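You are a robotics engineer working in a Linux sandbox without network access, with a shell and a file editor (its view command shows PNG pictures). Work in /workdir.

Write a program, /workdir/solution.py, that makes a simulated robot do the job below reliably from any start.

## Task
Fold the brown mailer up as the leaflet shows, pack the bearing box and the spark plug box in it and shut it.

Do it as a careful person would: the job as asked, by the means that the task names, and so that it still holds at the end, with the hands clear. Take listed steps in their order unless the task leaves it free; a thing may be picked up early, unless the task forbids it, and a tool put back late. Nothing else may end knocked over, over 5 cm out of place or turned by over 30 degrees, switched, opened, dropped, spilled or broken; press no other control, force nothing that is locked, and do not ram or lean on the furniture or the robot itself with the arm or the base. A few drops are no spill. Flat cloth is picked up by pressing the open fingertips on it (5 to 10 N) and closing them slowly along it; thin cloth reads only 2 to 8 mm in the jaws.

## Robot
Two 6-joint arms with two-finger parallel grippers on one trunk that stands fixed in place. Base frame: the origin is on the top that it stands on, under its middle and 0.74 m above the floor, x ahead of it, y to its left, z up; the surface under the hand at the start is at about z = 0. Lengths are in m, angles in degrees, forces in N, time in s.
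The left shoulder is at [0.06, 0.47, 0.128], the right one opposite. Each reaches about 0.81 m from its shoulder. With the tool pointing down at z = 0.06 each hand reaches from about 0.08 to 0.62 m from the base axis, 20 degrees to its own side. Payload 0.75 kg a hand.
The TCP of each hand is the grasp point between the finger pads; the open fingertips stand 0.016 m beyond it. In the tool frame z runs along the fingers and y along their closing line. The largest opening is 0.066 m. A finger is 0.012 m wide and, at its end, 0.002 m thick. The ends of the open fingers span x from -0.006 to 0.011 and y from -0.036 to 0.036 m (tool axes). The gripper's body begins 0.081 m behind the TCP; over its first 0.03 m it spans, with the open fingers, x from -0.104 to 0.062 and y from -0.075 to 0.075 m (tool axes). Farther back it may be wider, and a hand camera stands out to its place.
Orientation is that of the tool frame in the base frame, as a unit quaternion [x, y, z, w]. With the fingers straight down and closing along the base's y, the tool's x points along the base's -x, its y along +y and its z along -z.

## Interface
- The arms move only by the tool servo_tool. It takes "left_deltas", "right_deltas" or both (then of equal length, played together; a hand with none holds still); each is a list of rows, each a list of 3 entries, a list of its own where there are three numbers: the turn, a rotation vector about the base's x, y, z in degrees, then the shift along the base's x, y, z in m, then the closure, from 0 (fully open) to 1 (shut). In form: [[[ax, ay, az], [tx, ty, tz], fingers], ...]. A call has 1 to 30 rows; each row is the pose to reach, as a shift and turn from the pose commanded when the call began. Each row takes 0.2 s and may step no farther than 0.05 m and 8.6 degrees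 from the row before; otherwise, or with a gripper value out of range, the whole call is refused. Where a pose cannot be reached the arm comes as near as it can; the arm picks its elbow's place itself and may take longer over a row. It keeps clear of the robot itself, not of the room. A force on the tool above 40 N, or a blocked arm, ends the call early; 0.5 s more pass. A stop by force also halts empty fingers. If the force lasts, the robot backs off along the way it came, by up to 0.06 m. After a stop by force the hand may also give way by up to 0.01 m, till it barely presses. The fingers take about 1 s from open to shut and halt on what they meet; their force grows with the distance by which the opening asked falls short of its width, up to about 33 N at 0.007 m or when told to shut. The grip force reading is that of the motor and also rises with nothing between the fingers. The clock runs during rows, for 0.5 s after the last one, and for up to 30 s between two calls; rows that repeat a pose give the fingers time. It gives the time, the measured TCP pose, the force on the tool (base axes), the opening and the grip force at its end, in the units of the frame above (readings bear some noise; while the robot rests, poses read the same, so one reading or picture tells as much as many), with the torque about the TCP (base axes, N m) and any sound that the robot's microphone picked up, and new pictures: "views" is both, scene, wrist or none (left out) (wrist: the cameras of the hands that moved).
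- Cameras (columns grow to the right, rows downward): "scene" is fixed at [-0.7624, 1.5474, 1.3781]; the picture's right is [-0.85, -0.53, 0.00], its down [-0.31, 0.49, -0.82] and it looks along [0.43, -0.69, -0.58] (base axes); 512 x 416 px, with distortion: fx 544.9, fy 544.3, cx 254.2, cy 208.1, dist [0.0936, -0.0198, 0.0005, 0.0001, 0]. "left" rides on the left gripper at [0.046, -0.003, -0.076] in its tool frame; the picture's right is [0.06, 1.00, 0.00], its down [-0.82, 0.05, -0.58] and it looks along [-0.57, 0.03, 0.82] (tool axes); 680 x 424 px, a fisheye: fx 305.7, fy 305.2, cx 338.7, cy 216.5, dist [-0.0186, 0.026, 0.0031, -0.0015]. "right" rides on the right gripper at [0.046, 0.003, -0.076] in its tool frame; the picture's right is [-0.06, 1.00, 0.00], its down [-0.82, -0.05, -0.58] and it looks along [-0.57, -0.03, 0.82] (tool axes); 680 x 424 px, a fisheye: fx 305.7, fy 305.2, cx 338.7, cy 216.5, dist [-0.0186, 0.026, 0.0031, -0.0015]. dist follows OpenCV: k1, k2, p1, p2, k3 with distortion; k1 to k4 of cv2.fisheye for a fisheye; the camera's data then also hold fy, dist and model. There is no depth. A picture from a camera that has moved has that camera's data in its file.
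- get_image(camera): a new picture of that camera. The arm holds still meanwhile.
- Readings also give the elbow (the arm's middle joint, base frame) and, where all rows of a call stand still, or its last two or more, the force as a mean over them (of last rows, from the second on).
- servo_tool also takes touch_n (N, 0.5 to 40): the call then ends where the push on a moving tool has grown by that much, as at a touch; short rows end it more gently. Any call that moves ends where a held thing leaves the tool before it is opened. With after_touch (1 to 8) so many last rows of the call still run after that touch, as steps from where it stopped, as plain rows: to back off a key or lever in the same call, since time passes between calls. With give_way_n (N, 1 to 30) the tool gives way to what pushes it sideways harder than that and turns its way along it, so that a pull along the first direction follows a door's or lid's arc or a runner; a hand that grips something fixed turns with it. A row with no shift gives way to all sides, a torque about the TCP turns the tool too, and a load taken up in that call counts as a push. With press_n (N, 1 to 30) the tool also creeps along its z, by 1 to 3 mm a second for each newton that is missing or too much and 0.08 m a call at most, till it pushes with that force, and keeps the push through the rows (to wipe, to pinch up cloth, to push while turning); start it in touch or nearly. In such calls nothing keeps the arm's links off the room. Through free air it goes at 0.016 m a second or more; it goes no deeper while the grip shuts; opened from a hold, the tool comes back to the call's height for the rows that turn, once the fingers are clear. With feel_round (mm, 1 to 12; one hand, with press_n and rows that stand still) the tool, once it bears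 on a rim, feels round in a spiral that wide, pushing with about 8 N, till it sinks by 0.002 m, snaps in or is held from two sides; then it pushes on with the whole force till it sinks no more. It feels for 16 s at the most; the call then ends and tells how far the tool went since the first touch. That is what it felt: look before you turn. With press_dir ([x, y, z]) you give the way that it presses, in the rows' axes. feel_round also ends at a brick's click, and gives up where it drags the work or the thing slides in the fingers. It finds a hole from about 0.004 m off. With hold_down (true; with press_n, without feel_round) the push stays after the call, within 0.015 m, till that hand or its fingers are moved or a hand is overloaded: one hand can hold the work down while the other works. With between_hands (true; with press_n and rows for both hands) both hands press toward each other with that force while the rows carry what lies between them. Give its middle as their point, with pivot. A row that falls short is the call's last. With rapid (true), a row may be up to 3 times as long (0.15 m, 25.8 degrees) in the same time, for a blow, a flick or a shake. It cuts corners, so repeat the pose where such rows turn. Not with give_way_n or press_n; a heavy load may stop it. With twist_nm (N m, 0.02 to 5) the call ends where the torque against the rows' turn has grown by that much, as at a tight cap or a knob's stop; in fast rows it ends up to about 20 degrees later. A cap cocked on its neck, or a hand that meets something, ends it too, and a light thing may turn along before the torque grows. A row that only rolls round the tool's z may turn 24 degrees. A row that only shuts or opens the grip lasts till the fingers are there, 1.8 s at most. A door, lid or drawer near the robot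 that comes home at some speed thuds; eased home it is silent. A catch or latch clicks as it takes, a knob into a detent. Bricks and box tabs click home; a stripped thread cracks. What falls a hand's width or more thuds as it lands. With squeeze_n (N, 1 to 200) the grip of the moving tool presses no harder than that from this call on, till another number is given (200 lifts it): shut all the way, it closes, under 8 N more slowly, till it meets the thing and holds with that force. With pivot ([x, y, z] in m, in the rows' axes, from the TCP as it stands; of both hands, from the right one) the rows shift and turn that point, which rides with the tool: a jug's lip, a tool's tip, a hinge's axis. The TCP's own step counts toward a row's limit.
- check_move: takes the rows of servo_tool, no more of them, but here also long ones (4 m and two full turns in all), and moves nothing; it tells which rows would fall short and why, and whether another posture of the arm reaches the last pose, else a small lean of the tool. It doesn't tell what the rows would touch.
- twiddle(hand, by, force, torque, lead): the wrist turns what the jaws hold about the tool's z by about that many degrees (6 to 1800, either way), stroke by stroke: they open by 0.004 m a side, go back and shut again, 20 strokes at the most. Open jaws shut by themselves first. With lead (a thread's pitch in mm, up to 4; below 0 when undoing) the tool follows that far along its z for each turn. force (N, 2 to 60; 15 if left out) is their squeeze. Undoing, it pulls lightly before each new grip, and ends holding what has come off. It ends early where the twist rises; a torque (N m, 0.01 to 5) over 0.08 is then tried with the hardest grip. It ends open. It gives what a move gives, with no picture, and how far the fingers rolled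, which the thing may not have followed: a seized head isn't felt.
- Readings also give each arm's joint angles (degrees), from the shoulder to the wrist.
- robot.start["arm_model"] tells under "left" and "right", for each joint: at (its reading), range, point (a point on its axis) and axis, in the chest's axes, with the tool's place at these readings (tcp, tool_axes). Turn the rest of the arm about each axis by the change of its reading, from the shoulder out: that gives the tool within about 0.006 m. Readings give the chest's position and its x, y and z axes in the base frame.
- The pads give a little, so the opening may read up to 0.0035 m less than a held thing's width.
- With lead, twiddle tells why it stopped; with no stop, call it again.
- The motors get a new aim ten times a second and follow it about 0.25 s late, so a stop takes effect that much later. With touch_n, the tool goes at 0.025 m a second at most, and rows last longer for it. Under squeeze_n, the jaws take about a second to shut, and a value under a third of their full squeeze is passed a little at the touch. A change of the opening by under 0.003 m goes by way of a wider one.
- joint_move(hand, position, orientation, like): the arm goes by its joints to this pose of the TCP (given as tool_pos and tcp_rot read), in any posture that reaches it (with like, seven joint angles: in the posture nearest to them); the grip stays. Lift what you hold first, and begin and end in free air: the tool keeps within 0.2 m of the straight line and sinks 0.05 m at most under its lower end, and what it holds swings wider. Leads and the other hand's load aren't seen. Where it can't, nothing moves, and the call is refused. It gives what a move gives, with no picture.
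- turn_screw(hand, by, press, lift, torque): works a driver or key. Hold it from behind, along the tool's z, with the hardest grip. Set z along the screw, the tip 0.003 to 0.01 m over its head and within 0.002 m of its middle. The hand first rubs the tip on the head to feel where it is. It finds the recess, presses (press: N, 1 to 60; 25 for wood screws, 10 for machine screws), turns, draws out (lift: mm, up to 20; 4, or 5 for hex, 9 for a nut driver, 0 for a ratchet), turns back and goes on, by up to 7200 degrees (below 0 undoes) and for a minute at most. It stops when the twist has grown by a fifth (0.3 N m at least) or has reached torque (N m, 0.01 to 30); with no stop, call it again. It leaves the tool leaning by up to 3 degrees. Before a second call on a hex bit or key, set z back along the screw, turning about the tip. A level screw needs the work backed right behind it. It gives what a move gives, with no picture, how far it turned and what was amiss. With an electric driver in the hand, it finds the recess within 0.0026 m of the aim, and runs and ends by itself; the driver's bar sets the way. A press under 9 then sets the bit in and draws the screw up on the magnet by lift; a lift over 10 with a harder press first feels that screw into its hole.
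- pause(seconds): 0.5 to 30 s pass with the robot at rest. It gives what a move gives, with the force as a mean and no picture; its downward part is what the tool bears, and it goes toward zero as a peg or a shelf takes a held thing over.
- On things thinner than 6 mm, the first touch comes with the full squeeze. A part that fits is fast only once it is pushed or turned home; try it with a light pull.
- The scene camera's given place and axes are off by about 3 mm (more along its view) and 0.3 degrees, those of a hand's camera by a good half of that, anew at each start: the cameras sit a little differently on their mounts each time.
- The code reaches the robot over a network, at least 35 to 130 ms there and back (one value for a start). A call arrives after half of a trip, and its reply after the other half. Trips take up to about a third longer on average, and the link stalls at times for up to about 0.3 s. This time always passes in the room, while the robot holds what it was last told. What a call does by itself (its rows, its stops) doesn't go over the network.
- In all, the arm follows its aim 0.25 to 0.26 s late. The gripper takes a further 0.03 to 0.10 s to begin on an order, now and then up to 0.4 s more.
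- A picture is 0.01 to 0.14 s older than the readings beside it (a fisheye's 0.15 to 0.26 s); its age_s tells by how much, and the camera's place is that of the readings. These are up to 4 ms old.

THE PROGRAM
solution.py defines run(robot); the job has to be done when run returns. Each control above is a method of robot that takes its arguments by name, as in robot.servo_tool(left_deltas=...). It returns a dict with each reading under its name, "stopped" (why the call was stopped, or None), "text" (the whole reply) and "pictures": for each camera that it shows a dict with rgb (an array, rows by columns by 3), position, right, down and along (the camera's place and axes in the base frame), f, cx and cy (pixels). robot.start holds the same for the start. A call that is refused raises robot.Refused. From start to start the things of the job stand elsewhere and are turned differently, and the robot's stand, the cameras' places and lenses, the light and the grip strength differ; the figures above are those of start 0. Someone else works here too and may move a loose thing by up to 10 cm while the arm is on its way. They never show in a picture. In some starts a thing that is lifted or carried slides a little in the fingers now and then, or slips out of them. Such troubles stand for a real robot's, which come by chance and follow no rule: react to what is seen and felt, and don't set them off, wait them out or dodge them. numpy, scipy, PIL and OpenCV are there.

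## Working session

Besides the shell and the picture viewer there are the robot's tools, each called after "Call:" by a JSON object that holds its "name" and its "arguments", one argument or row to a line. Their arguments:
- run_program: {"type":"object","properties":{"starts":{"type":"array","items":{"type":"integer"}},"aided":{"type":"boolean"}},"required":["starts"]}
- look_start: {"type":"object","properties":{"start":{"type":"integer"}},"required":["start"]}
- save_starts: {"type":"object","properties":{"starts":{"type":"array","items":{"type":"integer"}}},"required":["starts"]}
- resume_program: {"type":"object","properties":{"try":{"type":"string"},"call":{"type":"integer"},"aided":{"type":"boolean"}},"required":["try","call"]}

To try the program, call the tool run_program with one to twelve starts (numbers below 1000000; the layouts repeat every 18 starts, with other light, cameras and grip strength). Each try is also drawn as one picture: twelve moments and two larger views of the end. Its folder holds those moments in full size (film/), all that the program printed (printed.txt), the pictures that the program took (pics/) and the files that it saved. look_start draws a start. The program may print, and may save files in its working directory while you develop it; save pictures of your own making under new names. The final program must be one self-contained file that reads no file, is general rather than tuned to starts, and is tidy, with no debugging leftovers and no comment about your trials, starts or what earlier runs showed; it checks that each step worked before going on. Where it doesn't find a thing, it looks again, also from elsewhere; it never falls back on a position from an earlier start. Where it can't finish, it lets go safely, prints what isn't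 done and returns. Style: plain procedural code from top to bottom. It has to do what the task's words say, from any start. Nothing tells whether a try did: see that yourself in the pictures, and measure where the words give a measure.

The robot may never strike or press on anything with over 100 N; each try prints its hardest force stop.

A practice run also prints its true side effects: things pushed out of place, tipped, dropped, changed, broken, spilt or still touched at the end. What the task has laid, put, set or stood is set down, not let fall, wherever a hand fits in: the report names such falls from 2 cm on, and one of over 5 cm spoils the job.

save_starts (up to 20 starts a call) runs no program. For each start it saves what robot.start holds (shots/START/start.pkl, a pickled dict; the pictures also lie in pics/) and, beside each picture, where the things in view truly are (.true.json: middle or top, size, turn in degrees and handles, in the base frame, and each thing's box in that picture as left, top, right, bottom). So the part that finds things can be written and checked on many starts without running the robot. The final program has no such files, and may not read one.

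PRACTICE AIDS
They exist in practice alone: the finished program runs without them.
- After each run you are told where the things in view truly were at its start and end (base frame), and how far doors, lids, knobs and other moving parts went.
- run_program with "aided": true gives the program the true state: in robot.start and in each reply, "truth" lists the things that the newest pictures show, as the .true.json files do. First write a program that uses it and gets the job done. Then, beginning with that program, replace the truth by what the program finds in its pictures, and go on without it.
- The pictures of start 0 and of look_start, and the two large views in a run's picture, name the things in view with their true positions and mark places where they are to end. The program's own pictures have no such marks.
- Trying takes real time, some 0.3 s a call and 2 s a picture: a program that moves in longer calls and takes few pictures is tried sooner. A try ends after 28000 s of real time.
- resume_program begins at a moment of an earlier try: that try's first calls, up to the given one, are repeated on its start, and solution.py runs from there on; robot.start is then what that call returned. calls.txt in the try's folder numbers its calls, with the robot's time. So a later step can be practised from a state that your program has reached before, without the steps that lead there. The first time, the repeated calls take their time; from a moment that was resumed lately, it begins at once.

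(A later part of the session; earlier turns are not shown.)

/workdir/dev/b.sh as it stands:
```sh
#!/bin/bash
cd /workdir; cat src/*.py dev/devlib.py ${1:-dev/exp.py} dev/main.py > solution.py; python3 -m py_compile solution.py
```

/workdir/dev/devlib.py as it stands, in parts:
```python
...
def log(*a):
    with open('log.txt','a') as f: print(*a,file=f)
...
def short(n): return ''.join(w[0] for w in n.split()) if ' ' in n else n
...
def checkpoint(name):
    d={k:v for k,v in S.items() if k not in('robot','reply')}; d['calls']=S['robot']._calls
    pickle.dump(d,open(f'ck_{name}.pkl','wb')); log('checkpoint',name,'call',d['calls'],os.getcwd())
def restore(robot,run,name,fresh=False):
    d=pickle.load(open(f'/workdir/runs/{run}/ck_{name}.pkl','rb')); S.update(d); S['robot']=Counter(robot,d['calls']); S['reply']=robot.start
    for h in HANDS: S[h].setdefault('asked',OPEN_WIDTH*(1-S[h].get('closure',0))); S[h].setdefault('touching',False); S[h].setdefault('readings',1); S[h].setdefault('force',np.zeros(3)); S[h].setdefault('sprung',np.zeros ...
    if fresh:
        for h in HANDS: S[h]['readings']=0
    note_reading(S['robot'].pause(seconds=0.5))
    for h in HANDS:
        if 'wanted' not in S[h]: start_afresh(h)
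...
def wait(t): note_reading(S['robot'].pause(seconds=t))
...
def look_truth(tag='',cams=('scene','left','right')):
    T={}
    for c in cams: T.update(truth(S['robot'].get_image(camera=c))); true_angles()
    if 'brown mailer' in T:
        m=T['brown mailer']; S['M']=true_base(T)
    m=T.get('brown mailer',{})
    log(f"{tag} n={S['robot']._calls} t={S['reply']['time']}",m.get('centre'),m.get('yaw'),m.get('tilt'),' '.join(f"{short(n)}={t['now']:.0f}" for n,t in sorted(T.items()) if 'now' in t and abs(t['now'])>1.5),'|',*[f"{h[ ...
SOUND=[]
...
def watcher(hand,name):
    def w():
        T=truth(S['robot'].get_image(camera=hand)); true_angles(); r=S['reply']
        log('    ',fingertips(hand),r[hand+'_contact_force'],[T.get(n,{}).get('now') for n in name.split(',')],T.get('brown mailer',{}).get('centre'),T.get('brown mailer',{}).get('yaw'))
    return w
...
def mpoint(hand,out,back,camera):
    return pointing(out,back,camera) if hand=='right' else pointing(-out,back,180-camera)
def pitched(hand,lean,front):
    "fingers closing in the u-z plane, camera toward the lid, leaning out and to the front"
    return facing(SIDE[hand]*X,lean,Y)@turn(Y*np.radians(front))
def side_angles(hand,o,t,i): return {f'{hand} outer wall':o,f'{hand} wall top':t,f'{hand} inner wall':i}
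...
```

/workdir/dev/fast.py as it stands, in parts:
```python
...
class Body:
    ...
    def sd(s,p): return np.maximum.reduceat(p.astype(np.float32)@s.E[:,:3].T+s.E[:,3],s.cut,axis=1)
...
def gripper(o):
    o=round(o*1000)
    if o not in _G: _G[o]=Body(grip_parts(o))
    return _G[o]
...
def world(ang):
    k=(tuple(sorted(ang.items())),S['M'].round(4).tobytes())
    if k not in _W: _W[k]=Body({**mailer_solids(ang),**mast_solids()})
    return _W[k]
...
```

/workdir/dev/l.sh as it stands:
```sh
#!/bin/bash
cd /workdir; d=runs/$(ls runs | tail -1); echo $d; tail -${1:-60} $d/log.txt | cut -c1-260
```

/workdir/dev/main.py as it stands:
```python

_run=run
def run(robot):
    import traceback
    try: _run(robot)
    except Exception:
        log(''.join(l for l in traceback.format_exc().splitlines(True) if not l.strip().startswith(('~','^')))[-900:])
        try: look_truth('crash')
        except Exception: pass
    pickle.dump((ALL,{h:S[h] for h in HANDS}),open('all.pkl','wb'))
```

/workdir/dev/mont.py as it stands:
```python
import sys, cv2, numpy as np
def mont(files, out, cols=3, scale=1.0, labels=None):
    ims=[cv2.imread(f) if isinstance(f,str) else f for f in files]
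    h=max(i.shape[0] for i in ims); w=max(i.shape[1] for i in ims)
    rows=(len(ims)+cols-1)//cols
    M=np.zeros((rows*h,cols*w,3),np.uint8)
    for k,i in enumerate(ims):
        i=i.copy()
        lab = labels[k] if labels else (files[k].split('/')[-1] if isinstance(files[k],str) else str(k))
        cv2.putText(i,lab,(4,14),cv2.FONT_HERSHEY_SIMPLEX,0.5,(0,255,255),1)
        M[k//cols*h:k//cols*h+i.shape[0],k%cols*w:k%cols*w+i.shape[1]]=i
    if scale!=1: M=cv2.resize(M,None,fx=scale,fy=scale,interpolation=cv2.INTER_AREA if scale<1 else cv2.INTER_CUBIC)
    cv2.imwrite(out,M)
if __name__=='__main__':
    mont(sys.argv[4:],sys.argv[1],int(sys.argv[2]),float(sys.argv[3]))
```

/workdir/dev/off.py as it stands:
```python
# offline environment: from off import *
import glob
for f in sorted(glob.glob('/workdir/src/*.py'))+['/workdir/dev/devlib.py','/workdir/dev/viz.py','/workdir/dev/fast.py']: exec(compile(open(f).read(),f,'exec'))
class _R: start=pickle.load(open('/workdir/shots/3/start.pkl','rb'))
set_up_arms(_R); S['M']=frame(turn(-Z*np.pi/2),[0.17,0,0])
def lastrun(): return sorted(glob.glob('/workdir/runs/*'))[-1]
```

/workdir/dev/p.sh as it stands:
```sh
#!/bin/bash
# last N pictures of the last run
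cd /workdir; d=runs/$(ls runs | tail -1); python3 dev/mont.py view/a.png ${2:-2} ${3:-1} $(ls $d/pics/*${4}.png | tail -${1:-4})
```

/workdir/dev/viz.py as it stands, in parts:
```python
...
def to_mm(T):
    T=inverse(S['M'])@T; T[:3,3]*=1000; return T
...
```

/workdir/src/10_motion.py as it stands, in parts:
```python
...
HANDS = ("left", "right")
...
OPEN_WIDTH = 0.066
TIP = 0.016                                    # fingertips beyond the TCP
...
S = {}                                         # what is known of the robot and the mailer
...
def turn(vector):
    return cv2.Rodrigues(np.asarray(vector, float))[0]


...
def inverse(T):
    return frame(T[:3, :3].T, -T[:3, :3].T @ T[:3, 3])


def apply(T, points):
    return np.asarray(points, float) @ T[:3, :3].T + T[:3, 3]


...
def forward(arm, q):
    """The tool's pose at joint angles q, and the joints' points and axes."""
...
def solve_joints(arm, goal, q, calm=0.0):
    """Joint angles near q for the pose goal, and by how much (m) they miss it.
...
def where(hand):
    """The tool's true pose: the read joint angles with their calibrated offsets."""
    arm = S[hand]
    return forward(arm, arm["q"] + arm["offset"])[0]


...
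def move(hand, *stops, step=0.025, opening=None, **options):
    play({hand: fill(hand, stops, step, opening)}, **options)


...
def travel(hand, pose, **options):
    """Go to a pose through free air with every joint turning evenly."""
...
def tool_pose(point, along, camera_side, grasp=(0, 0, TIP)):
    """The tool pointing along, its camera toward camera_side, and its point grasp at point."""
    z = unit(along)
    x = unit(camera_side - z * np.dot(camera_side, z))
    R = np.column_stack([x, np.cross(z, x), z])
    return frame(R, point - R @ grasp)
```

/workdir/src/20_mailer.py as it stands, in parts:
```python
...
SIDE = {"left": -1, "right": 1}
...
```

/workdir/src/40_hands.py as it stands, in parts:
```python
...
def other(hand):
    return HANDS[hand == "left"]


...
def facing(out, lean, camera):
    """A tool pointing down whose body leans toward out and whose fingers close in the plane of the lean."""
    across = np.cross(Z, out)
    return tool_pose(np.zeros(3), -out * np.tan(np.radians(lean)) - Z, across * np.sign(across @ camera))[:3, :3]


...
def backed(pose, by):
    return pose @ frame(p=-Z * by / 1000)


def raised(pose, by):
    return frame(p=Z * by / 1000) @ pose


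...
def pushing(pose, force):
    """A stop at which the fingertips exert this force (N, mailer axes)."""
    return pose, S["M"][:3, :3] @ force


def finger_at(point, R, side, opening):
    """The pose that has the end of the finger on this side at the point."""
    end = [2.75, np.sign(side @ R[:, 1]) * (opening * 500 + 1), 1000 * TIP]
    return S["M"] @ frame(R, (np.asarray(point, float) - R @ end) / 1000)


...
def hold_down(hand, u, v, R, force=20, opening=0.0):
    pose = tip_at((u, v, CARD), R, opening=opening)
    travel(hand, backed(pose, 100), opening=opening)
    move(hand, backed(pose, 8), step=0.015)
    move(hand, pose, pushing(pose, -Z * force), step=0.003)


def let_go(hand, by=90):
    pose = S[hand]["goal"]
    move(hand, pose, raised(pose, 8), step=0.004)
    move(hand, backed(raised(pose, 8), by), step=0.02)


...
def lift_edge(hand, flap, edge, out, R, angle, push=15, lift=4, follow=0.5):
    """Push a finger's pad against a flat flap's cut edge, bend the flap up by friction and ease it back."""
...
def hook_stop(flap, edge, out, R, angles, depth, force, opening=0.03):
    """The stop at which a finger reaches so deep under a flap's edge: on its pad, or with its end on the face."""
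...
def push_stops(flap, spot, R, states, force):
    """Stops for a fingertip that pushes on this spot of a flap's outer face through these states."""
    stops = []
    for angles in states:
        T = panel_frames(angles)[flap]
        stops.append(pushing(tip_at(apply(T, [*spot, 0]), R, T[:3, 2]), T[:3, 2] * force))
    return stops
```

```bash
cd /workdir && cat > dev/dry.py <<'E'
# dry run of dev/exp.py (or argv[1]): clearance along every path
from off import *
import off, inspect
G=off.__dict__
LIM=float(os.environ.get('LIM',10))
def rooms(T,o,B,TB=np.eye(4),slope=True,near=14):
    Gr=gripper(o); rel=inverse(TB)@T; out={}
    def weigh(d,p):
        r=np.hypot(TIP*1000-p[:,2],np.maximum(0,np.abs(p[:,1])-o*500)) if slope else np.full(len(p),99.)
        return np.where(r[:,None]<near,99,d*np.maximum(1,60/np.maximum(r,1))[:,None])
    a=weigh(B.sd(apply(rel,Gr.pts)),Gr.pts); p=apply(inverse(rel),B.pts); b=weigh(Gr.sd(p),p)
    for j,n in enumerate(B.names):
        i=a[:,j].argmin(); bb=b[B.own==j]; k=bb.min(0).argmin()
        out[n]=min((a[i,j],Gr.names[Gr.own[i]]),(bb[:,k].min(),Gr.names[k]))
    if slope:
        z=weigh(apply(T,Gr.pts)[:,2:3],Gr.pts)[:,0]; out['bench']=(z.min(),Gr.names[Gr.own[z.argmin()]])
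    return out
def dplay(paths,**kw):
    for hand,path in paths.items():
        arm=S[hand]; q=arm['wanted']+arm['offset']; W={}; q5=99; lim=(99,0); op=arm['asked']
        caller=[f for f in inspect.stack()[1:] if f.function not in('move','travel')][0]
        for k,(pose,f,op) in enumerate(path):
            q,bad=solve_joints(arm,pose,q,calm=0.015)
            if bad>0.004: print('UNREACH',hand,caller.function,caller.lineno,k,len(path),np.degrees(q).round()); raise SystemExit
            q5=min(q5,abs(np.degrees(q[4]))); l=np.degrees(np.minimum(q-arm['limits'][0],arm['limits'][1]-q)); lim=min(lim,(l.min(),l.argmin()+1))
            if k%2 and k<len(path)-1: continue
            T=to_mm(pose); oh=other(hand)
            R=rooms(T,op,world(S['tang'])); d=min((v,n) for n,v in rooms(T,op,gripper(S[oh]['asked']),to_mm(S[oh]['goal']),False).items()); R['*'+d[1]]=d[0]
            pts=apply(inverse(S['M']),forward(arm,q)[1])*1000; fa=world(S['tang']).sd(np.linspace(pts[2],pts[4],12)).min(0)-30; R['~'+world(S['tang']).names[fa.argmin()]]=(fa.min(),'forearm')
            for n,(d,p) in R.items():
                if d<W.get(n,(LIM,))[0] and not any(i in n for i in S.get('ignore',())): W[n]=(d,p,round(100*(k+1)/len(path)))
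        arm.update(goal=pose,force=f,wanted=q-arm['offset'],q=q-arm['offset'],asked=op,opening=op)
        msg=' '.join(f'{p}/{short(n)}:{d:.0f}@{k}' for n,(d,p,k) in sorted(W.items(),key=lambda x:x[1])[:3])+(f' q5={q5:.0f}' if q5<17 else '')+(f' lim{lim[1]}={lim[0]:.0f}' if lim[0]<10 else '')
        if msg or os.environ.get('ALL'): print(hand[0],caller.function,caller.lineno,msg,np.degrees(q).round().astype(int))
def drestore(robot,run,name,fresh=False):
    S.update(pickle.load(open(f'/workdir/runs/{run}/ck_{name}.pkl','rb'))); S['truth']=[]
    for h in HANDS: S[h].setdefault('asked',OPEN_WIDTH*(1-S[h].get('closure',0)))
nop=lambda *a,**k:None
G.update(play=dplay,restore=drestore,look_truth=nop,wait=nop,checkpoint=nop,log=nop,watcher=lambda *a:nop,snap=nop,settle=nop,DRY=True)
exec(compile(open(sys.argv[1] if len(sys.argv)>1 else '/workdir/dev/exp.py').read(),'exp','exec'),G)
G['run'](None)
E
cat >> dev/devlib.py <<'E'
DRY=False
def expect(*ignore,**kw):
    S['ignore']=ignore
    if DRY: S['tang'].update({k.replace('_',' '):v for k,v in kw.items()})
def ready(hand): return tool_pose(np.array([0.22,-SIDE[hand]*0.27,0.15]),[0,SIDE[hand]*0.2,-1],np.array([-1.,-SIDE[hand],0]))
def park(hand): travel(hand,ready(hand))
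E
cat > dev/exp.py <<'E'
def erect(hand,end):
    s=SIDE[hand]; name=end+' wall'; W=watcher(hand,'front wall,back wall,lid')
    R=mpoint(hand,50,38,89) if end=='back' else mpoint(hand,10,-30,180+45)
    spot=(75*s,97 if end=='back' else -100)
    st=push_stops(name,spot,R,[{name:a} for a in (50,70,80,92)],0)
    travel(hand,backed(st[0][0],70),opening=0); move(hand,st[0],step=0.012); W()
    expect(**{name:90})
    move(hand,*st[1:-1],pushing(st[-1][0],Y*(-2 if end=='back' else 2)),step=0.005); W()
    expect(**{name:84})
    move(hand,*st[::-1],step=0.008); W(); move(hand,backed(st[0][0],70))
def run(robot):
    restore(robot,'044_start7','c',True); look_truth('start')
    h='right'; s=1; o='left'
    hold_down(o,-10*s,-5,mpoint(o,20,-8,100),18)
    erect(h,'front'); park(h); erect(h,'back'); park(h); look_truth('erect'); checkpoint('e')
    flap=f'{h} inner wall'; W=S['watch']=watcher(h,f'{h} outer wall,{h} wall top,{h} inner wall')
    R=facing(s*X,22,-Y)@turn(Y*np.radians(10)); log(R); expect('inner','bench')
    lift_edge(h,flap,(224.5*s,0),s*X,R,50,15,4,0); W()
    del S['watch']; checkpoint('l')
    R=facing(s*X,38,-Y)@turn(Y*np.radians(5)); expect('inner')
    def st(o,al,f,depth=18): return hook_stop(flap,(224.5*s,0),s*X,R,side_angles(h,o,al/5,al*0.8),depth,f)
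    move(h,st(2,20,0,-12),step=0.008); W()
    for x in ((2,22,0),(10,40,3),(30,52,3),(50,58,3),(70,62,3),(90,66,3)):
        move(h,st(*x),step=0.006); W()
    wait(4); look_truth('up',('scene',))
    move(h,st(70,55,1),st(50,45,0),st(35,35,0),step=0.008); W()
    move(h,backed(S[h]['goal'],50)); look_truth('free'); checkpoint('c')
E
cd dev; export OMP_NUM_THREADS=1 OPENBLAS_NUM_THREADS=1; time python3 dry.py
```

```text
l hold_down 79 rail/lfe:10@33 [  67   23  103    5   33 -130]
r erect 6  lim6=7 [ 97  10 108 -35  64 166]
r erect 6 finger+1/fw:6@100 lim6=5 [ 91  16 111 -39  53 169]
r erect 8 finger+1/fw:-4@100 lim6=5 [ 87  14 111 -39  53 164]
r erect 10 finger+1/fw:-9@17 finger-1/rfe:1@17 lim6=5 [ 92  16 111 -39  53 169]
r erect 10  lim6=6 [ 97  10 108 -35  64 166]
r erect 6  lim6=5 [ 26  26 101  59  72 169]
r erect 6 root-1/rlw:6@100 lim6=6 [ 33  31 102  65  64 166]
r erect 8 finger-1/bw:0@100 finger-1/rlw:3@100 finger+1/rbe:6@100 lim6=7 [ 36  26 107  67  62 167]
r erect 10 finger+1/bw:-14@17 finger-1/rbe:-11@17 finger-1/rlw:-8@17 lim6=7 [ 33  31 102  65  64 166]
r erect 10  lim6=5 [ 26  26 101  59  72 169]
r park 115  lim6=9 [ 45 -24 126   9  70  -2]
r run 24 rail/tf:9@100 [ 53   1 118  41  37  28]
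r run 24 finger+1/*rail:1@100 motor/tf:4@100 [ 56   8 112  40  35  31]
r run 26 finger+1/*rail:4@6 rail/tf:7@6 [ 44  -8 132  49  38  13]
real	0m1.816s
user	0m1.469s
sys	0m0.175s
```

```bash
cd /workdir && sed -i 's/mpoint(hand,50,38,89)/mpoint(hand,50,40,100)/; s/mpoint(hand,10,-30,180+45)/mpoint(hand,12,-32,-80)/; s/,(70,62,3),(90,66,3)):/,(70,62,3)):/; s/st(70,55,1),st(50,45,0),st(35,35,0)/st(55,52,1),st(40,42,0),st(25,32,0)/' dev/exp.py && cd dev && python3 dry.py && cd .. && dev/b.sh
```

```text
l hold_down 79 rail/lfe:10@33 [  67   23  103    5   33 -130]
r erect 8 finger-1/fw:-0@100 [ 88  14 112 -42  52 111]
r erect 10 finger-1/fw:-9@17 finger-1/rfe:3@17 [ 92  17 112 -43  53 116]
r erect 6 root-1/rlw:5@100 [ 33  32 100  65  66 159]
r erect 8 finger-1/bw:-2@100 finger-1/rlw:2@100 finger-1/rbe:6@100 [ 35  27 106  66  64 159]
r erect 10 finger+1/bw:-11@17 finger-1/rbe:-10@17 finger-1/rlw:-9@17 [ 33  32 100  65  66 159]
r run 24 rail/tf:9@100 [ 53   1 118  41  37  28]
```

Call:
{"name": "resume_program", "arguments": {
  "try": "runs/044_start7",
  "call": 359,
  "aided": true
}}

```text
start 7: the program ran to its end; ended at 735 s after 62 calls; force stops 0; side effects: mailer is still touched; picture: runs/046_start7/film.png
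truly, at the start (base frame, m): brown mailer middle [0.175, 0.055, 0.002], turned 107.0 degrees; bearing box middle [0.296, 0.347, 0.009], turned -43.0 degrees; brown mailer inside top [0.171, 0.053, 0.003], turned 107.0 degrees; spark plug box middle [0.167, -0.367, 0.011], turned 121.0 degrees; brown mailer left front ear middle [0.291, -0.03, 0.002], turned to -0.0 degrees (shut 90.0, open 0.0); brown mailer left wall top middle [0.222, -0.098, 0.002], turned to 0.0 degrees (shut 90.0, open 0.0); brown mailer left inner wall middle [0.232, -0.131, 0.002], turned to 0.0 degrees (shut 90.0, open 0.0); brown mailer left outer wall middle [0.211, -0.065, 0.002], turned to -0.0 degrees (shut 90.0, open 0.0); brown mailer right front ear middle [0.224, 0.19, 0.002], turned to -0.0 degrees (shut 90.0, open 0.0); brown mailer front wall middle [0.259, 0.08, 0.002], turned to 0.0 degrees (shut 90.0, open 0.0); brown mailer left back ear middle [0.126, -0.081, 0.002], turned to 0.0 degrees (shut 90.0, open 0.0); brown mailer right wall top middle [0.128, 0.207, 0.002], turned to 0.0 degrees (shut 90.0, open 0.0); brown mailer right outer wall middle [0.138, 0.174, 0.002], turned to -0.0 degrees (shut 90.0, open 0.0); brown mailer right inner wall middle [0.118, 0.24, 0.002], turned to 0.0 degrees (shut 90.0, open 0.0); brown mailer back wall middle [0.09, 0.029, 0.002], turned to -0.0 degrees (shut 90.0, open 0.0); brown mailer left lid wing middle [0.038, -0.097, 0.002], turned to 0.0 degrees (shut 90.0, open 0.0)
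truly, at the end (base frame, m): brown mailer middle [0.253, 0.004, 0.002], turned -95.0 degrees; bearing box middle [0.296, 0.347, 0.009], turned -43.0 degrees; brown mailer inside top [0.257, 0.003, 0.003], turned -95.0 degrees; spark plug box middle [0.167, -0.367, 0.011], turned 121.0 degrees; brown mailer front wall middle [0.193, 0.008, 0.033], turned to 84.3 degrees (shut 90.0, open 0.0); brown mailer back wall middle [0.311, -0.001, 0.033], turned to 86.1 degrees (shut 90.0, open 0.0); brown mailer left front ear middle [0.225, 0.091, 0.034], turned to 100.6 degrees (shut 90.0, open 0.0); brown mailer left back ear middle [0.294, 0.094, 0.033], turned to 82.2 degrees (shut 90.0, open 0.0); brown mailer right front ear middle [0.211, -0.083, 0.034], turned to 90.0 degrees (shut 90.0, open 0.0); brown mailer left outer wall middle [0.263, 0.128, 0.002], turned to 0.2 degrees (shut 90.0, open 0.0); brown mailer right lid wing middle [0.298, -0.105, 0.119], turned to 0.9 degrees (shut 90.0, open 0.0); brown mailer right back ear middle [0.279, -0.09, 0.033], turned to 86.0 degrees (shut 90.0, open 0.0); brown mailer right inner wall middle [0.238, -0.189, 0.009], turned to 14.8 degrees (shut 90.0, open 0.0); brown mailer lid middle [0.306, -0.001, 0.119], turned to 11.2 degrees (shut 90.0, open 0.0); brown mailer right wall top middle [0.24, -0.156, 0.002], turned to -1.6 degrees (shut 90.0, open 0.0); brown mailer right outer wall middle [0.243, -0.121, 0.002], turned to 0.2 degrees (shut 90.0, open 0.0)
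truly, parts that move: brown mailer left front ear turns from 90 (shut) to 0 (open) degrees: -0 at the start, -0 to 100.7 on the way, 100.6 at the end; brown mailer left wall top turns from 90 (shut) to 0 (open) degrees: 0 at the start, -0.2 to 0 on the way, -0.2 at the end; brown mailer left inner wall turns from 90 (shut) to 0 (open) degrees: 0 at the start, 0 to 0 on the way, -0 at the end; brown mailer left outer wall turns from 90 (shut) to 0 (open) degrees: -0 at the start, -0 to 0.3 on the way, 0.2 at the end; brown mailer right front ear turns from 90 (shut) to 0 (open) degrees: -0 at the start, -0 to 90.1 on the way, 90 at the end; brown mailer front wall turns from 90 (shut) to 0 (open) degrees: 0 at the start, 0 to 92.4 on the way, 84.3 at the end; brown mailer left back ear turns from 90 (shut) to 0 (open) degrees: 0 at the start, 0 to 82.3 on the way, 82.2 at the end; brown mailer right wall top turns from 90 (shut) to 0 (open) degrees: 0 at the start, -2 to 13.2 on the way, -1.6 at the end
```

```bash
cd /workdir && dev/l.sh 70
```

```text
runs/046_start7
start n=363 t=623.5 [0.253, 0.002, 0.002] -95.0 0 lbe=82 lfe=101 llw=7 lid=11 rfe=90 | l:[-0.6  0.1 -0.1] r:[0.6 0.1 1.3]
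     [ 74.1 -90.8  30.2] [0.3, -3.1, 1.2] [69.1, 72.0, 10.7] [0.252, 0.003, 0.002] -95.0
     [ 74.7 -62.6  40.3] [-1.7, 13.2, -1.1] [92.4, 72.0, 10.7] [0.252, 0.003, 0.002] -95.0
     [ 76.8 -89.9  29.8] [1.4, -7.2, -1.0] [84.3, 72.0, 10.7] [0.252, 0.003, 0.002] -95.0
     [76.2 88.1 26.2] [-7.7, -4.9, 0.0] [84.3, 72.0, 10.7] [0.252, 0.003, 0.002] -95.0
     [76.4 63.2 37. ] [3.0, -1.1, -3.6] [84.3, 92.4, 11.2] [0.252, 0.003, 0.002] -95.0
     [75.4 86.7 27.7] [3.0, 0.6, 0.9] [84.3, 86.1, 11.2] [0.252, 0.003, 0.002] -95.0
erect n=392 t=688.7 [0.252, 0.003, 0.002] -95.0 0 bw=86 fw=84 lbe=82 lfe=101 llw=7 lid=11 rbe=86 rfe=90 | l:[-1.4  0.8 -1.5] r:[ 1.3  0.4 -0.1]
checkpoint e call 392 /workdir/runs/046_start7
[[ 0.1 -0.9 -0.4]
 [-1.   0.  -0.2]
 [ 0.2  0.4 -0.9]]
     [208.7   1.6   7.9] [-2.6, -16.3, 2.0] [0.5, -0.1, -0.0] [0.253, 0.003, 0.002] -95.0
     [189.3   1.9  53.1] [0.9, -9.9, 6.4] [-0.1, 6.4, 41.8] [0.253, 0.004, 0.002] -95.0
     [218.   -0.3  32.7] [1.8, 3.0, -4.3] [0.0, 1.0, 20.0] [0.253, 0.004, 0.002] -95.0
checkpoint l call 401 /workdir/runs/046_start7
     [216.5   1.3  44.3] [-0.2, 2.5, -1.9] [0.0, 1.0, 20.0] [0.253, 0.004, 0.002] -95.0
     [196.8  -1.8  22.9] [0.3, -1.5, -1.2] [0.2, -2.0, 12.5] [0.253, 0.004, 0.002] -95.0
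     [177.1  -1.   57.8] [-1.4, 2.6, -1.3] [0.2, -1.6, 14.8] [0.253, 0.004, 0.002] -95.0
     [146.2   0.1  90.9] [-2.1, 0.6, -3.0] [0.2, -1.6, 14.8] [0.253, 0.004, 0.002] -95.0
     [111.7  -0.3 106.8] [-1.0, 1.2, -1.4] [0.2, -1.6, 14.8] [0.253, 0.004, 0.002] -95.0
     [ 75.3   0.  107.5] [-2.4, -2.1, -2.0] [0.2, -1.6, None] [0.253, 0.004, 0.002] -95.0
up n=415 t=729.1 [0.253, 0.004, 0.002] -95.0 0 bw=86 fw=84 lbe=82 lfe=101 lid=11 rbe=86 rfe=90 rwt=-2 | l:[-1.3  1.6 -1.7] r:[-0.1  0.1 -3. ]
     [168.2  -0.1  75. ] [4.1, 5.5, -2.7] [0.2, -1.6, 14.8] [0.253, 0.004, 0.002] -95.0
free n=421 t=734.6 [0.253, 0.004, 0.002] -95.0 0 bw=86 fw=84 lbe=82 lfe=101 lid=11 rbe=86 rfe=90 riw=15 rwt=-2 | l:[-1.3  1.6 -1.7] r:[-1.2  0.6 -2.8]
checkpoint c call 421 /workdir/runs/046_start7
```

```bash
cd /workdir && cat > dev/exp.py <<'E'
def run(robot):
    restore(robot,'046_start7','l',False); look_truth('start',('scene',))
    h='right'; s=1; o='left'
    flap=f'{h} inner wall'; W=watcher(h,f'{h} outer wall,{h} wall top,{h} inner wall')
    R=facing(s*X,38,-Y)@turn(Y*np.radians(5)); expect('inner','bench')
    def st(o,al,f,depth=18): return hook_stop(flap,(224.5*s,0),s*X,R,side_angles(h,o,al/5,al*0.8),depth,f)
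    move(h,finger_at((242*s,0,25),R,s*X,0.03),finger_at((240*s,0,4),R,s*X,0.03),finger_at((207*s,0,4),R,s*X,0.03),step=0.005); W()
    for x in ((2,30,2),(10,40,3),(30,52,3),(50,58,3),(70,62,3)):
        move(h,st(*x),step=0.006); W()
    wait(4); look_truth('up',('scene',))
    move(h,st(55,52,1),st(40,42,0),st(25,32,0),step=0.008); W()
    move(h,backed(S[h]['goal'],50)); look_truth('free'); checkpoint('c')
E
dev/b.sh
```

```text
(no output)
```

Call:
{"name": "resume_program", "arguments": {
  "try": "runs/046_start7",
  "call": 401,
  "aided": true
}}

```text
start 7: the program ran to its end; ended at 738 s after 22 calls; force stops 0; side effects: mailer is still touched; picture: runs/047_start7/film.png
truly, at the start (base frame, m): brown mailer middle [0.175, 0.055, 0.002], turned 107.0 degrees; bearing box middle [0.296, 0.347, 0.009], turned -43.0 degrees; brown mailer inside top [0.171, 0.053, 0.003], turned 107.0 degrees; spark plug box middle [0.167, -0.367, 0.011], turned 121.0 degrees; brown mailer left front ear middle [0.291, -0.03, 0.002], turned to -0.0 degrees (shut 90.0, open 0.0); brown mailer left wall top middle [0.222, -0.098, 0.002], turned to 0.0 degrees (shut 90.0, open 0.0); brown mailer left inner wall middle [0.232, -0.131, 0.002], turned to 0.0 degrees (shut 90.0, open 0.0); brown mailer left outer wall middle [0.211, -0.065, 0.002], turned to -0.0 degrees (shut 90.0, open 0.0); brown mailer right front ear middle [0.224, 0.19, 0.002], turned to -0.0 degrees (shut 90.0, open 0.0); brown mailer front wall middle [0.259, 0.08, 0.002], turned to 0.0 degrees (shut 90.0, open 0.0); brown mailer left back ear middle [0.126, -0.081, 0.002], turned to 0.0 degrees (shut 90.0, open 0.0); brown mailer right wall top middle [0.128, 0.207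, 0.002], turned to 0.0 degrees (shut 90.0, open 0.0); brown mailer right outer wall middle [0.138, 0.174, 0.002], turned to -0.0 degrees (shut 90.0, open 0.0); brown mailer right inner wall middle [0.118, 0.24, 0.002], turned to 0.0 degrees (shut 90.0, open 0.0); brown mailer back wall middle [0.09, 0.029, 0.002], turned to -0.0 degrees (shut 90.0, open 0.0); brown mailer left lid wing middle [0.038, -0.097, 0.002], turned to 0.0 degrees (shut 90.0, open 0.0)
truly, at the end (base frame, m): brown mailer middle [0.253, 0.004, 0.002], turned -95.0 degrees; bearing box middle [0.296, 0.347, 0.009], turned -43.0 degrees; brown mailer inside top [0.257, 0.003, 0.003], turned -95.0 degrees; spark plug box middle [0.167, -0.367, 0.011], turned 121.0 degrees; brown mailer front wall middle [0.193, 0.008, 0.033], turned to 84.3 degrees (shut 90.0, open 0.0); brown mailer right inner wall middle [0.24, -0.155, 0.076], turned to 19.4 degrees (shut 90.0, open 0.0); brown mailer back wall middle [0.311, -0.001, 0.033], turned to 85.8 degrees (shut 90.0, open 0.0); brown mailer left front ear middle [0.225, 0.091, 0.034], turned to 100.6 degrees (shut 90.0, open 0.0); brown mailer left back ear middle [0.294, 0.094, 0.033], turned to 82.2 degrees (shut 90.0, open 0.0); brown mailer right wall top middle [0.242, -0.138, 0.046], turned to 0.8 degrees (shut 90.0, open 0.0); brown mailer right front ear middle [0.211, -0.083, 0.034], turned to 90.0 degrees (shut 90.0, open 0.0); brown mailer left outer wall middle [0.263, 0.128, 0.002], turned to 0.2 degrees (shut 90.0, open 0.0); brown mailer right back ear middle [0.279, -0.09, 0.033], turned to 86.2 degrees (shut 90.0, open 0.0); brown mailer right lid wing middle [0.298, -0.105, 0.119], turned to 0.9 degrees (shut 90.0, open 0.0);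 brown mailer lid middle [0.307, -0.001, 0.119], turned to 11.2 degrees (shut 90.0, open 0.0); brown mailer right outer wall middle [0.244, -0.113, 0.023], turned to 42.4 degrees (shut 90.0, open 0.0)
truly, parts that move: brown mailer left front ear turns from 90 (shut) to 0 (open) degrees: -0 at the start, -0 to 100.7 on the way, 100.6 at the end; brown mailer left wall top turns from 90 (shut) to 0 (open) degrees: 0 at the start, -0.2 to 0 on the way, -0.2 at the end; brown mailer left inner wall turns from 90 (shut) to 0 (open) degrees: 0 at the start, 0 to 0 on the way, -0 at the end; brown mailer left outer wall turns from 90 (shut) to 0 (open) degrees: -0 at the start, -0 to 0.3 on the way, 0.2 at the end; brown mailer right front ear turns from 90 (shut) to 0 (open) degrees: -0 at the start, -0 to 90.1 on the way, 90 at the end; brown mailer front wall turns from 90 (shut) to 0 (open) degrees: 0 at the start, 0 to 92.4 on the way, 84.3 at the end; brown mailer left back ear turns from 90 (shut) to 0 (open) degrees: 0 at the start, 0 to 82.3 on the way, 82.2 at the end; brown mailer right wall top turns from 90 (shut) to 0 (open) degrees: 0 at the start, -0.1 to 13.2 on the way, 0.8 at the end
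```

```bash
cd /workdir && dev/l.sh 70
```

```text
runs/047_start7
start n=403 t=711.5 [0.253, 0.004, 0.002] -95.0 0 bw=86 fw=84 lbe=82 lfe=101 lid=11 rbe=86 rfe=90 riw=20 | l:[-1.4  1.6 -1.7] r:[ 0.1 -0.4 -1.6]
     [195.5  -0.2  13.2] [0.3, -1.0, -1.6] [0.2, 0.5, 18.9] [0.253, 0.004, 0.002] -95.0
     [191.8  -1.8  30.9] [2.1, 2.7, -1.4] [4.5, 2.7, 22.9] [0.253, 0.004, 0.002] -95.0
     [178.6  -1.9  56.3] [3.1, -0.8, -0.7] [12.3, 6.7, 30.2] [0.253, 0.004, 0.002] -95.0
     [147.1  -0.6  89.5] [-2.7, -0.6, -1.9] [33.6, 10.6, 36.7] [0.253, 0.004, 0.002] -95.0
     [113.1   0.3 105.9] [-5.1, -8.2, -3.5] [58.5, 8.5, 32.8] [0.253, 0.004, 0.002] -95.0
     [ 75.4  -0.5 108.7] [-0.1, -0.8, 0.9] [82.9, 6.9, 29.6] [0.253, 0.004, 0.002] -95.0
up n=417 t=732.0 [0.253, 0.004, 0.002] -95.0 0 bw=86 fw=84 lbe=82 lfe=101 lid=11 rfe=90 riw=29 row=83 rwt=7 | l:[-1.6  1.9 -2. ] r:[-0.5  0.  -1.7]
     [167.9  -0.3  75.8] [4.0, 4.6, -0.7] [43.4, None, 20.0] [0.253, 0.004, 0.002] -95.0
free n=423 t=737.5 [0.253, 0.004, 0.002] -95.0 0 bw=86 fw=84 lbe=82 lfe=101 lid=11 rbe=86 rfe=90 riw=19 row=42 | l:[-1.6  1.9 -2. ] r:[-1.4 -0.5 -4. ]
checkpoint c call 423 /workdir/runs/047_start7
```

```bash
cd /workdir && cat > dev/exp.py <<'E'
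def run(robot):
    restore(robot,'047_start7','c',False); look_truth('start',('scene',))
    h='right'; s=1; o='left'
    W=watcher(h,f'{h} outer wall,{h} wall top,{h} inner wall,{h} front ear,{h} back ear')
    def A(u,z,lean,front,op,f=(0,0,0)): return (*pushing(finger_at((s*u,-15,z),pitched(h,lean,front),-s*X,op),np.array(f,float)*[s,1,1]),op)
    move(h,raised(backed(S[h]['goal'],30),30))
    st=A(200,92,0,0,0.05)
    travel(h,raised(st[0],40),opening=0.05); move(h,st,step=0.01); W()
    expect('right inner','right wall top',right_outer_wall=90,right_wall_top=8,right_inner_wall=80)
    move(h,A(150,100,3,5,0.05,(-2,0,0)),A(110,108,8,10,0.05,(-3,0,0)),step=0.008); W()
    move(h,A(70,105,15,12,0.05,(-4,0,-2)),A(56,92,18,12,0.05,(-3,0,-4)),step=0.006); W()
    move(h,A(50,72,18,12,0.048,(0,0,-5)),step=0.005); W()
    move(h,A(56,50,15,12,0.04,(0,0,-4)),step=0.005); W(); look_truth('120',('scene',))
    let_go(o,50); park(o); W(); checkpoint('p')
    move(h,A(70,35,8,10,0.025,(0,0,-3)),step=0.004); W()
    move(h,A(79,30,2,8,0.015,(0,0,-3)),step=0.003); W()
    move(h,A(84,28,0,8,0.01,(0,0,-3)),step=0.003); W()
    move(h,S[h]['goal'],opening=0,rest=5); look_truth('shut'); log(S['reply'][h+'_opening'],S['reply'][h+'_finger_force']); checkpoint('c')
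E
cd dev && python3 dry.py && cd .. && dev/b.sh
```

```text
l let_go 84 rail/*rail:8@100 rail/lfe:9@12 [  67   22  102    5   34 -130]
l let_go 85 rail/*rail:6@33 [  66   15  104    4   40 -130]
l park 115 rail/tf:-0@28 cam/lid:6@9 cam/llw:7@9 [ 45 -24 126   9  70  -2]
r run 16 finger+1/row:8@100 [  70   18  103   -9   56 -100]
r run 17 finger+1/row:6@100 [  70   19  101   -9   58 -100]
r run 18 finger+1/row:-2@100 finger+1/rfe:0@100 [  70   19  101   -9   58 -100]
```

```bash
cd /workdir && sed -i "s/let_go(o,50); park(o)/let_go(o,60); step_away(o,[-s,-0.25,0.1],110); park(o)/" dev/exp.py && cd dev && python3 dry.py && cd .. && dev/b.sh
```

```text
l let_go 84 rail/*rail:8@100 rail/lfe:9@12 [  67   22  102    5   34 -130]
l let_go 85 rail/*rail:8@33 [  66   13  104    4   42 -130]
r run 16 finger+1/row:8@100 [  70   18  103   -9   56 -100]
r run 17 finger+1/row:6@100 [  70   19  101   -9   58 -100]
r run 18 finger+1/row:-2@100 finger+1/rfe:0@100 [  70   19  101   -9   58 -100]
```

Call:
{"name": "resume_program", "arguments": {
  "try": "runs/047_start7",
  "call": 423,
  "aided": true
}}

```text
start 7: the program ran to its end; ended at 787 s after 32 calls; force stops 0; side effects: mailer right side is still touched; mailer right inner is still touched; picture: runs/048_start7/film.png
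truly, at the start (base frame, m): brown mailer middle [0.175, 0.055, 0.002], turned 107.0 degrees; bearing box middle [0.296, 0.347, 0.009], turned -43.0 degrees; brown mailer inside top [0.171, 0.053, 0.003], turned 107.0 degrees; spark plug box middle [0.167, -0.367, 0.011], turned 121.0 degrees; brown mailer left front ear middle [0.291, -0.03, 0.002], turned to -0.0 degrees (shut 90.0, open 0.0); brown mailer left wall top middle [0.222, -0.098, 0.002], turned to 0.0 degrees (shut 90.0, open 0.0); brown mailer left inner wall middle [0.232, -0.131, 0.002], turned to 0.0 degrees (shut 90.0, open 0.0); brown mailer left outer wall middle [0.211, -0.065, 0.002], turned to -0.0 degrees (shut 90.0, open 0.0); brown mailer right front ear middle [0.224, 0.19, 0.002], turned to -0.0 degrees (shut 90.0, open 0.0); brown mailer front wall middle [0.259, 0.08, 0.002], turned to 0.0 degrees (shut 90.0, open 0.0); brown mailer left back ear middle [0.126, -0.081, 0.002], turned to 0.0 degrees (shut 90.0, open 0.0); brown mailer right wall top middle [0.128, 0.207, 0.002], turned to 0.0 degrees (shut 90.0, open 0.0); brown mailer right outer wall middle [0.138, 0.174, 0.002], turned to -0.0 degrees (shut 90.0, open 0.0); brown mailer right inner wall middle [0.118, 0.24, 0.002], turned to 0.0 degrees (shut 90.0, open 0.0); brown mailer back wall middle [0.09, 0.029, 0.002], turned to -0.0 degrees (shut 90.0, open 0.0); brown mailer left lid wing middle [0.038, -0.097, 0.002], turned to 0.0 degrees (shut 90.0, open 0.0)
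truly, at the end (base frame, m): brown mailer middle [0.255, 0.005, 0.003], turned -95.0 degrees; bearing box middle [0.296, 0.347, 0.009], turned -43.0 degrees; brown mailer inside top [0.259, 0.004, 0.005], turned -95.0 degrees; spark plug box middle [0.167, -0.367, 0.011], turned 121.0 degrees; brown mailer right inner wall middle [0.247, -0.083, 0.037], turned to 121.6 degrees (shut 90.0, open 0.0); brown mailer right outer wall middle [0.247, -0.089, 0.033], turned to 90.4 degrees (shut 90.0, open 0.0); brown mailer right wall top middle [0.247, -0.086, 0.066], turned to 57.9 degrees (shut 90.0, open 0.0); brown mailer right back ear middle [0.281, -0.088, 0.034], turned to 89.9 degrees (shut 90.0, open 0.0); brown mailer front wall middle [0.196, 0.009, 0.034], turned to 85.4 degrees (shut 90.0, open 0.0); brown mailer right lid wing middle [0.3, -0.107, 0.119], turned to 0.9 degrees (shut 90.0, open 0.0); brown mailer back wall middle [0.314, -0.001, 0.035], turned to 85.4 degrees (shut 90.0, open 0.0); brown mailer lid middle [0.31, -0.002, 0.12], turned to 11.6 degrees (shut 90.0, open 0.0); brown mailer left front ear middle [0.229, 0.092, 0.036], turned to 100.3 degrees (shut 90.0, open 0.0); brown mailer left inner wall middle [0.272, 0.198, 0.006], turned to 0.0 degrees (shut 90.0, open 0.0); brown mailer tuck flap middle [0.3, -0.003, 0.203], turned to -0.4 degrees (shut 90.0, open 0.0); brown mailer left back ear middle [0.297, 0.094, 0.037], turned to 82.0 degrees (shut 90.0, open 0.0)
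truly, parts that move: brown mailer left front ear turns from 90 (shut) to 0 (open) degrees: -0 at the start, -0 to 100.6 on the way, 100.3 at the end; brown mailer left wall top turns from 90 (shut) to 0 (open) degrees: 0 at the start, -0.2 to 0 on the way, -0.2 at the end; brown mailer left inner wall turns from 90 (shut) to 0 (open) degrees: 0 at the start, 0 to 0 on the way, 0 at the end; brown mailer left outer wall turns from 90 (shut) to 0 (open) degrees: -0 at the start, -0 to 0.2 on the way, 0.1 at the end; brown mailer right front ear turns from 90 (shut) to 0 (open) degrees: -0 at the start, -0 to 90.1 on the way, 89.9 at the end; brown mailer front wall turns from 90 (shut) to 0 (open) degrees: 0 at the start, 0 to 85.4 on the way, 85.4 at the end; brown mailer left back ear turns from 90 (shut) to 0 (open) degrees: 0 at the start, 0 to 82.2 on the way, 82 at the end; brown mailer right wall top turns from 90 (shut) to 0 (open) degrees: 0 at the start, 0 to 57.9 on the way, 57.9 at the end
```

```bash
cd /workdir && dev/l.sh 70
```

```text
runs/048_start7
start n=425 t=738.8 [0.253, 0.004, 0.002] -95.0 0 bw=86 fw=84 lbe=82 lfe=101 lid=11 rbe=86 rfe=90 riw=19 row=42 | l:[-1.4  1.6 -1.7] r:[-1.1 -0.1 -3.5]
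     [225.6 -15.4  91.6] [0.8, 2.3, 0.3] [42.4, 0.8, 19.4, 90.0, 86.2] [0.253, 0.004, 0.002] -95.0
     [133.2 -15.1 106. ] [0.3, -0.8, 2.3] [70.1, 6.2, 29.2, 90.0, 86.6] [0.253, 0.004, 0.002] -95.0
     [ 80.3 -15.7  81. ] [-0.8, -3.0, 1.1] [90.4, 14.4, 51.3, 90.0, 90.0] [0.253, 0.004, 0.002] -95.0
     [ 78.4 -15.6  57.1] [-0.8, -2.6, 0.9] [88.6, 13.0, 90.9, 90.1, 89.3] [0.253, 0.004, 0.002] -95.0
     [ 79.2 -15.6  40.4] [0.0, -1.2, 1.5] [85.3, 10.1, 120.1, 88.7, 88.8] [0.253, 0.004, 0.002] -95.0
120 n=439 t=762.0 [0.253, 0.004, 0.002] -95.0 0 bw=86 fw=84 lbe=82 lfe=101 lid=11 rbe=89 rfe=89 riw=120 row=85 rwt=10 | l:[-1.4  1.6 -1.7] r:[-0.8 -2.9 -4.2]
     [ 78.7 -15.8  40.2] [0.2, 0.1, 1.8] [85.2, 9.6, 120.2, 88.7, 88.8] [0.253, 0.003, 0.002] -95.0
checkpoint p call 445 /workdir/runs/048_start7
     [ 84.6 -15.7  32. ] [-1.5, -3.1, 1.4] [90.3, 16.7, 136.6, 89.9, 89.9] [0.253, 0.002, 0.002] -94.0
     [ 88.  -16.1  29.5] [-0.9, -1.7, 3.4] [90.4, 35.6, 129.6, 89.9, 89.9] [0.253, 0.002, 0.002] -94.0
     [ 90.1 -15.4  28.5] [1.2, 3.7, 5.4] [90.4, 48.3, 124.9, 89.9, 89.9] [0.254, 0.002, 0.002] -95.0
shut n=455 t=786.9 [0.255, 0.005, 0.003] -95.0 1 bw=85 fw=85 lbe=82 lfe=100 lid=12 rbe=90 rfe=90 riw=122 row=90 rwt=58 | l:[-0.4 -0.7 -0.3] r:[0.1 0.4 0.6]
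0.0078 31.8
checkpoint c call 455 /workdir/runs/048_start7
```

```bash
cd /workdir && cat > dev/exp.py <<'E'
def run(robot):
    restore(robot,'048_start7','c',False); look_truth('start',('scene','right'))
    h='right'; s=1; o='left'
    W=watcher(h,f'{h} outer wall,{h} wall top,{h} inner wall,front wall,back wall')
    P0=S[h]['goal']
    for d,f in ((1,10),(3,16),(5,22),(8,26),(12,26)):
        move(h,(raised(P0,-d),-Z*f),step=0.002,rest=3); W(); log(SOUND,S['reply'][h+'_opening'],[k for k in S['reply'] if 'force' not in k][-6:])
    look_truth('pressed'); checkpoint('p')
    move(h,raised(P0,-6),step=0.002); move(h,raised(P0,-6),opening=0.03,rest=4); W()
    move(h,raised(P0,60),step=0.008); look_truth('free'); checkpoint('c')
E
dev/b.sh
```

```text
(no output)
```

Call:
{"name": "resume_program", "arguments": {
  "try": "runs/048_start7",
  "call": 455,
  "aided": true
}}

```text
start 7: the program ran to its end; ended at 794 s after 11 calls; force stops 1, the hardest at 41 N; side effects: mailer right side is still touched; mailer right inner is still touched; picture: runs/049_start7/film.png
truly, at the start (base frame, m): brown mailer middle [0.175, 0.055, 0.002], turned 107.0 degrees; bearing box middle [0.296, 0.347, 0.009], turned -43.0 degrees; brown mailer inside top [0.171, 0.053, 0.003], turned 107.0 degrees; spark plug box middle [0.167, -0.367, 0.011], turned 121.0 degrees; brown mailer left front ear middle [0.291, -0.03, 0.002], turned to -0.0 degrees (shut 90.0, open 0.0); brown mailer left wall top middle [0.222, -0.098, 0.002], turned to 0.0 degrees (shut 90.0, open 0.0); brown mailer left inner wall middle [0.232, -0.131, 0.002], turned to 0.0 degrees (shut 90.0, open 0.0); brown mailer left outer wall middle [0.211, -0.065, 0.002],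 turned to -0.0 degrees (shut 90.0, open 0.0); brown mailer right front ear middle [0.224, 0.19, 0.002], turned to -0.0 degrees (shut 90.0, open 0.0); brown mailer front wall middle [0.259, 0.08, 0.002], turned to 0.0 degrees (shut 90.0, open 0.0); brown mailer left back ear middle [0.126, -0.081, 0.002], turned to 0.0 degrees (shut 90.0, open 0.0); brown mailer right wall top middle [0.128, 0.207, 0.002], turned to 0.0 degrees (shut 90.0, open 0.0); brown mailer right outer wall middle [0.138, 0.174, 0.002], turned to -0.0 degrees (shut 90.0, open 0.0); brown mailer right inner wall middle [0.118, 0.24, 0.002], turned to 0.0 degrees (shut 90.0, open 0.0); brown mailer back wall middle [0.09, 0.029, 0.002], turned to -0.0 degrees (shut 90.0, open 0.0); brown mailer left lid wing middle [0.038, -0.097, 0.002], turned to 0.0 degrees (shut 90.0, open 0.0)
truly, at the end (base frame, m): brown mailer middle [0.255, 0.004, 0.002], turned -95.0 degrees; bearing box middle [0.296, 0.347, 0.009], turned -43.0 degrees; brown mailer inside top [0.259, 0.004, 0.003], turned -95.0 degrees; spark plug box middle [0.167, -0.367, 0.011], turned 121.0 degrees; brown mailer right inner wall middle [0.247, -0.082, 0.037], turned to 119.2 degrees (shut 90.0, open 0.0); brown mailer right outer wall middle [0.247, -0.088, 0.033], turned to 90.4 degrees (shut 90.0, open 0.0); brown mailer right wall top middle [0.247, -0.085, 0.066], turned to 60.4 degrees (shut 90.0, open 0.0); brown mailer right back ear middle [0.281, -0.088, 0.034], turned to 89.9 degrees (shut 90.0, open 0.0); brown mailer front wall middle [0.196, 0.01, 0.033], turned to 85.4 degrees (shut 90.0, open 0.0); brown mailer right lid wing middle [0.3, -0.105, 0.119], turned to 0.9 degrees (shut 90.0, open 0.0); brown mailer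 back wall middle [0.314, -0.001, 0.033], turned to 85.4 degrees (shut 90.0, open 0.0); brown mailer lid middle [0.31, 0.0, 0.119], turned to 11.6 degrees (shut 90.0, open 0.0); brown mailer left front ear middle [0.229, 0.093, 0.034], turned to 100.3 degrees (shut 90.0, open 0.0); brown mailer tuck flap middle [0.3, 0.001, 0.201], turned to -0.4 degrees (shut 90.0, open 0.0); brown mailer left inner wall middle [0.272, 0.198, 0.002], turned to 0.0 degrees (shut 90.0, open 0.0); brown mailer left back ear middle [0.297, 0.094, 0.034], turned to 82.0 degrees (shut 90.0, open 0.0)
truly, parts that move: brown mailer left front ear turns from 90 (shut) to 0 (open) degrees: -0 at the start, -0 to 100.6 on the way, 100.3 at the end; brown mailer left wall top turns from 90 (shut) to 0 (open) degrees: 0 at the start, -0.2 to 0 on the way, -0.2 at the end; brown mailer left inner wall turns from 90 (shut) to 0 (open) degrees: 0 at the start, 0 to 0 on the way, 0 at the end; brown mailer left outer wall turns from 90 (shut) to 0 (open) degrees: -0 at the start, -0 to 0.2 on the way, 0.1 at the end; brown mailer right front ear turns from 90 (shut) to 0 (open) degrees: -0 at the start, -0 to 90.1 on the way, 89.9 at the end; brown mailer front wall turns from 90 (shut) to 0 (open) degrees: 0 at the start, 0 to 85.4 on the way, 85.4 at the end; brown mailer left back ear turns from 90 (shut) to 0 (open) degrees: 0 at the start, 0 to 82.2 on the way, 82 at the end; brown mailer right wall top turns from 90 (shut) to 0 (open) degrees: 0 at the start, 0 to 60.4 on the way, 60.4 at the end
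```

```bash
cd /workdir && dev/l.sh 70; dev/p.sh 6 3 0.8
```

```text
runs/049_start7
start n=458 t=788.2 [0.255, 0.005, 0.003] -95.0 1 bw=85 fw=85 lfe=100 lid=12 rbe=90 rfe=90 riw=121 row=90 rwt=58 | l:[-0.4 -0.7 -0.1] r:[0.  0.5 0.5]
     [ 90.3 -17.   28.4] [3.4, 6.3, 13.6] [90.4, 59.3, 120.2, 85.4, 85.4] [0.255, 0.005, 0.002] -95.0
[] 0.0081 ['right_elbow', "right joints allow a turn about the tool's z of", 'chest position', 'chest axes', 'truth', 'pictures']
     [ 90.  -16.9  28.3] [0.1, 1.7, 22.7] [90.4, 60.1, 119.5, 85.4, 85.4] [0.255, 0.004, 0.002] -95.0
[] 0.0081 ['right_elbow', "right joints allow a turn about the tool's z of", 'chest position', 'chest axes', 'truth', 'pictures']
Traceback (most recent call last):
  File "solution.py", line 633, in run
    try: _run(robot)
  File "solution.py", line 625, in run
    move(h,(raised(P0,-d),-Z*f),step=0.002,rest=3); W(); log(SOUND,S['reply'][h+'_opening'],[k for k in S['reply'] if 'force' not in k][-6:])
  File "solution.py", line 229, in move
    play({hand: fill(hand, stops, step, opening)}, **options)
  File "solution.py", line 207, in play
    raise Failed(reply["stopped"] or short[0])
<run_path>.Failed: stopped in row 3 (right hand): the force on the tool passed its limit at 41 N (the readings are from after the stop); the commanded pose is now the measured one

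crash n=466 t=793.9 [0.255, 0.004, 0.002] -95.0 0 bw=85 fw=85 lbe=82 lfe=100 lid=12 rbe=90 rfe=90 riw=119 row=90 rwt=60 | l:[ 0.1 -1.2  0.4] r:[0. 0. 0.]
```

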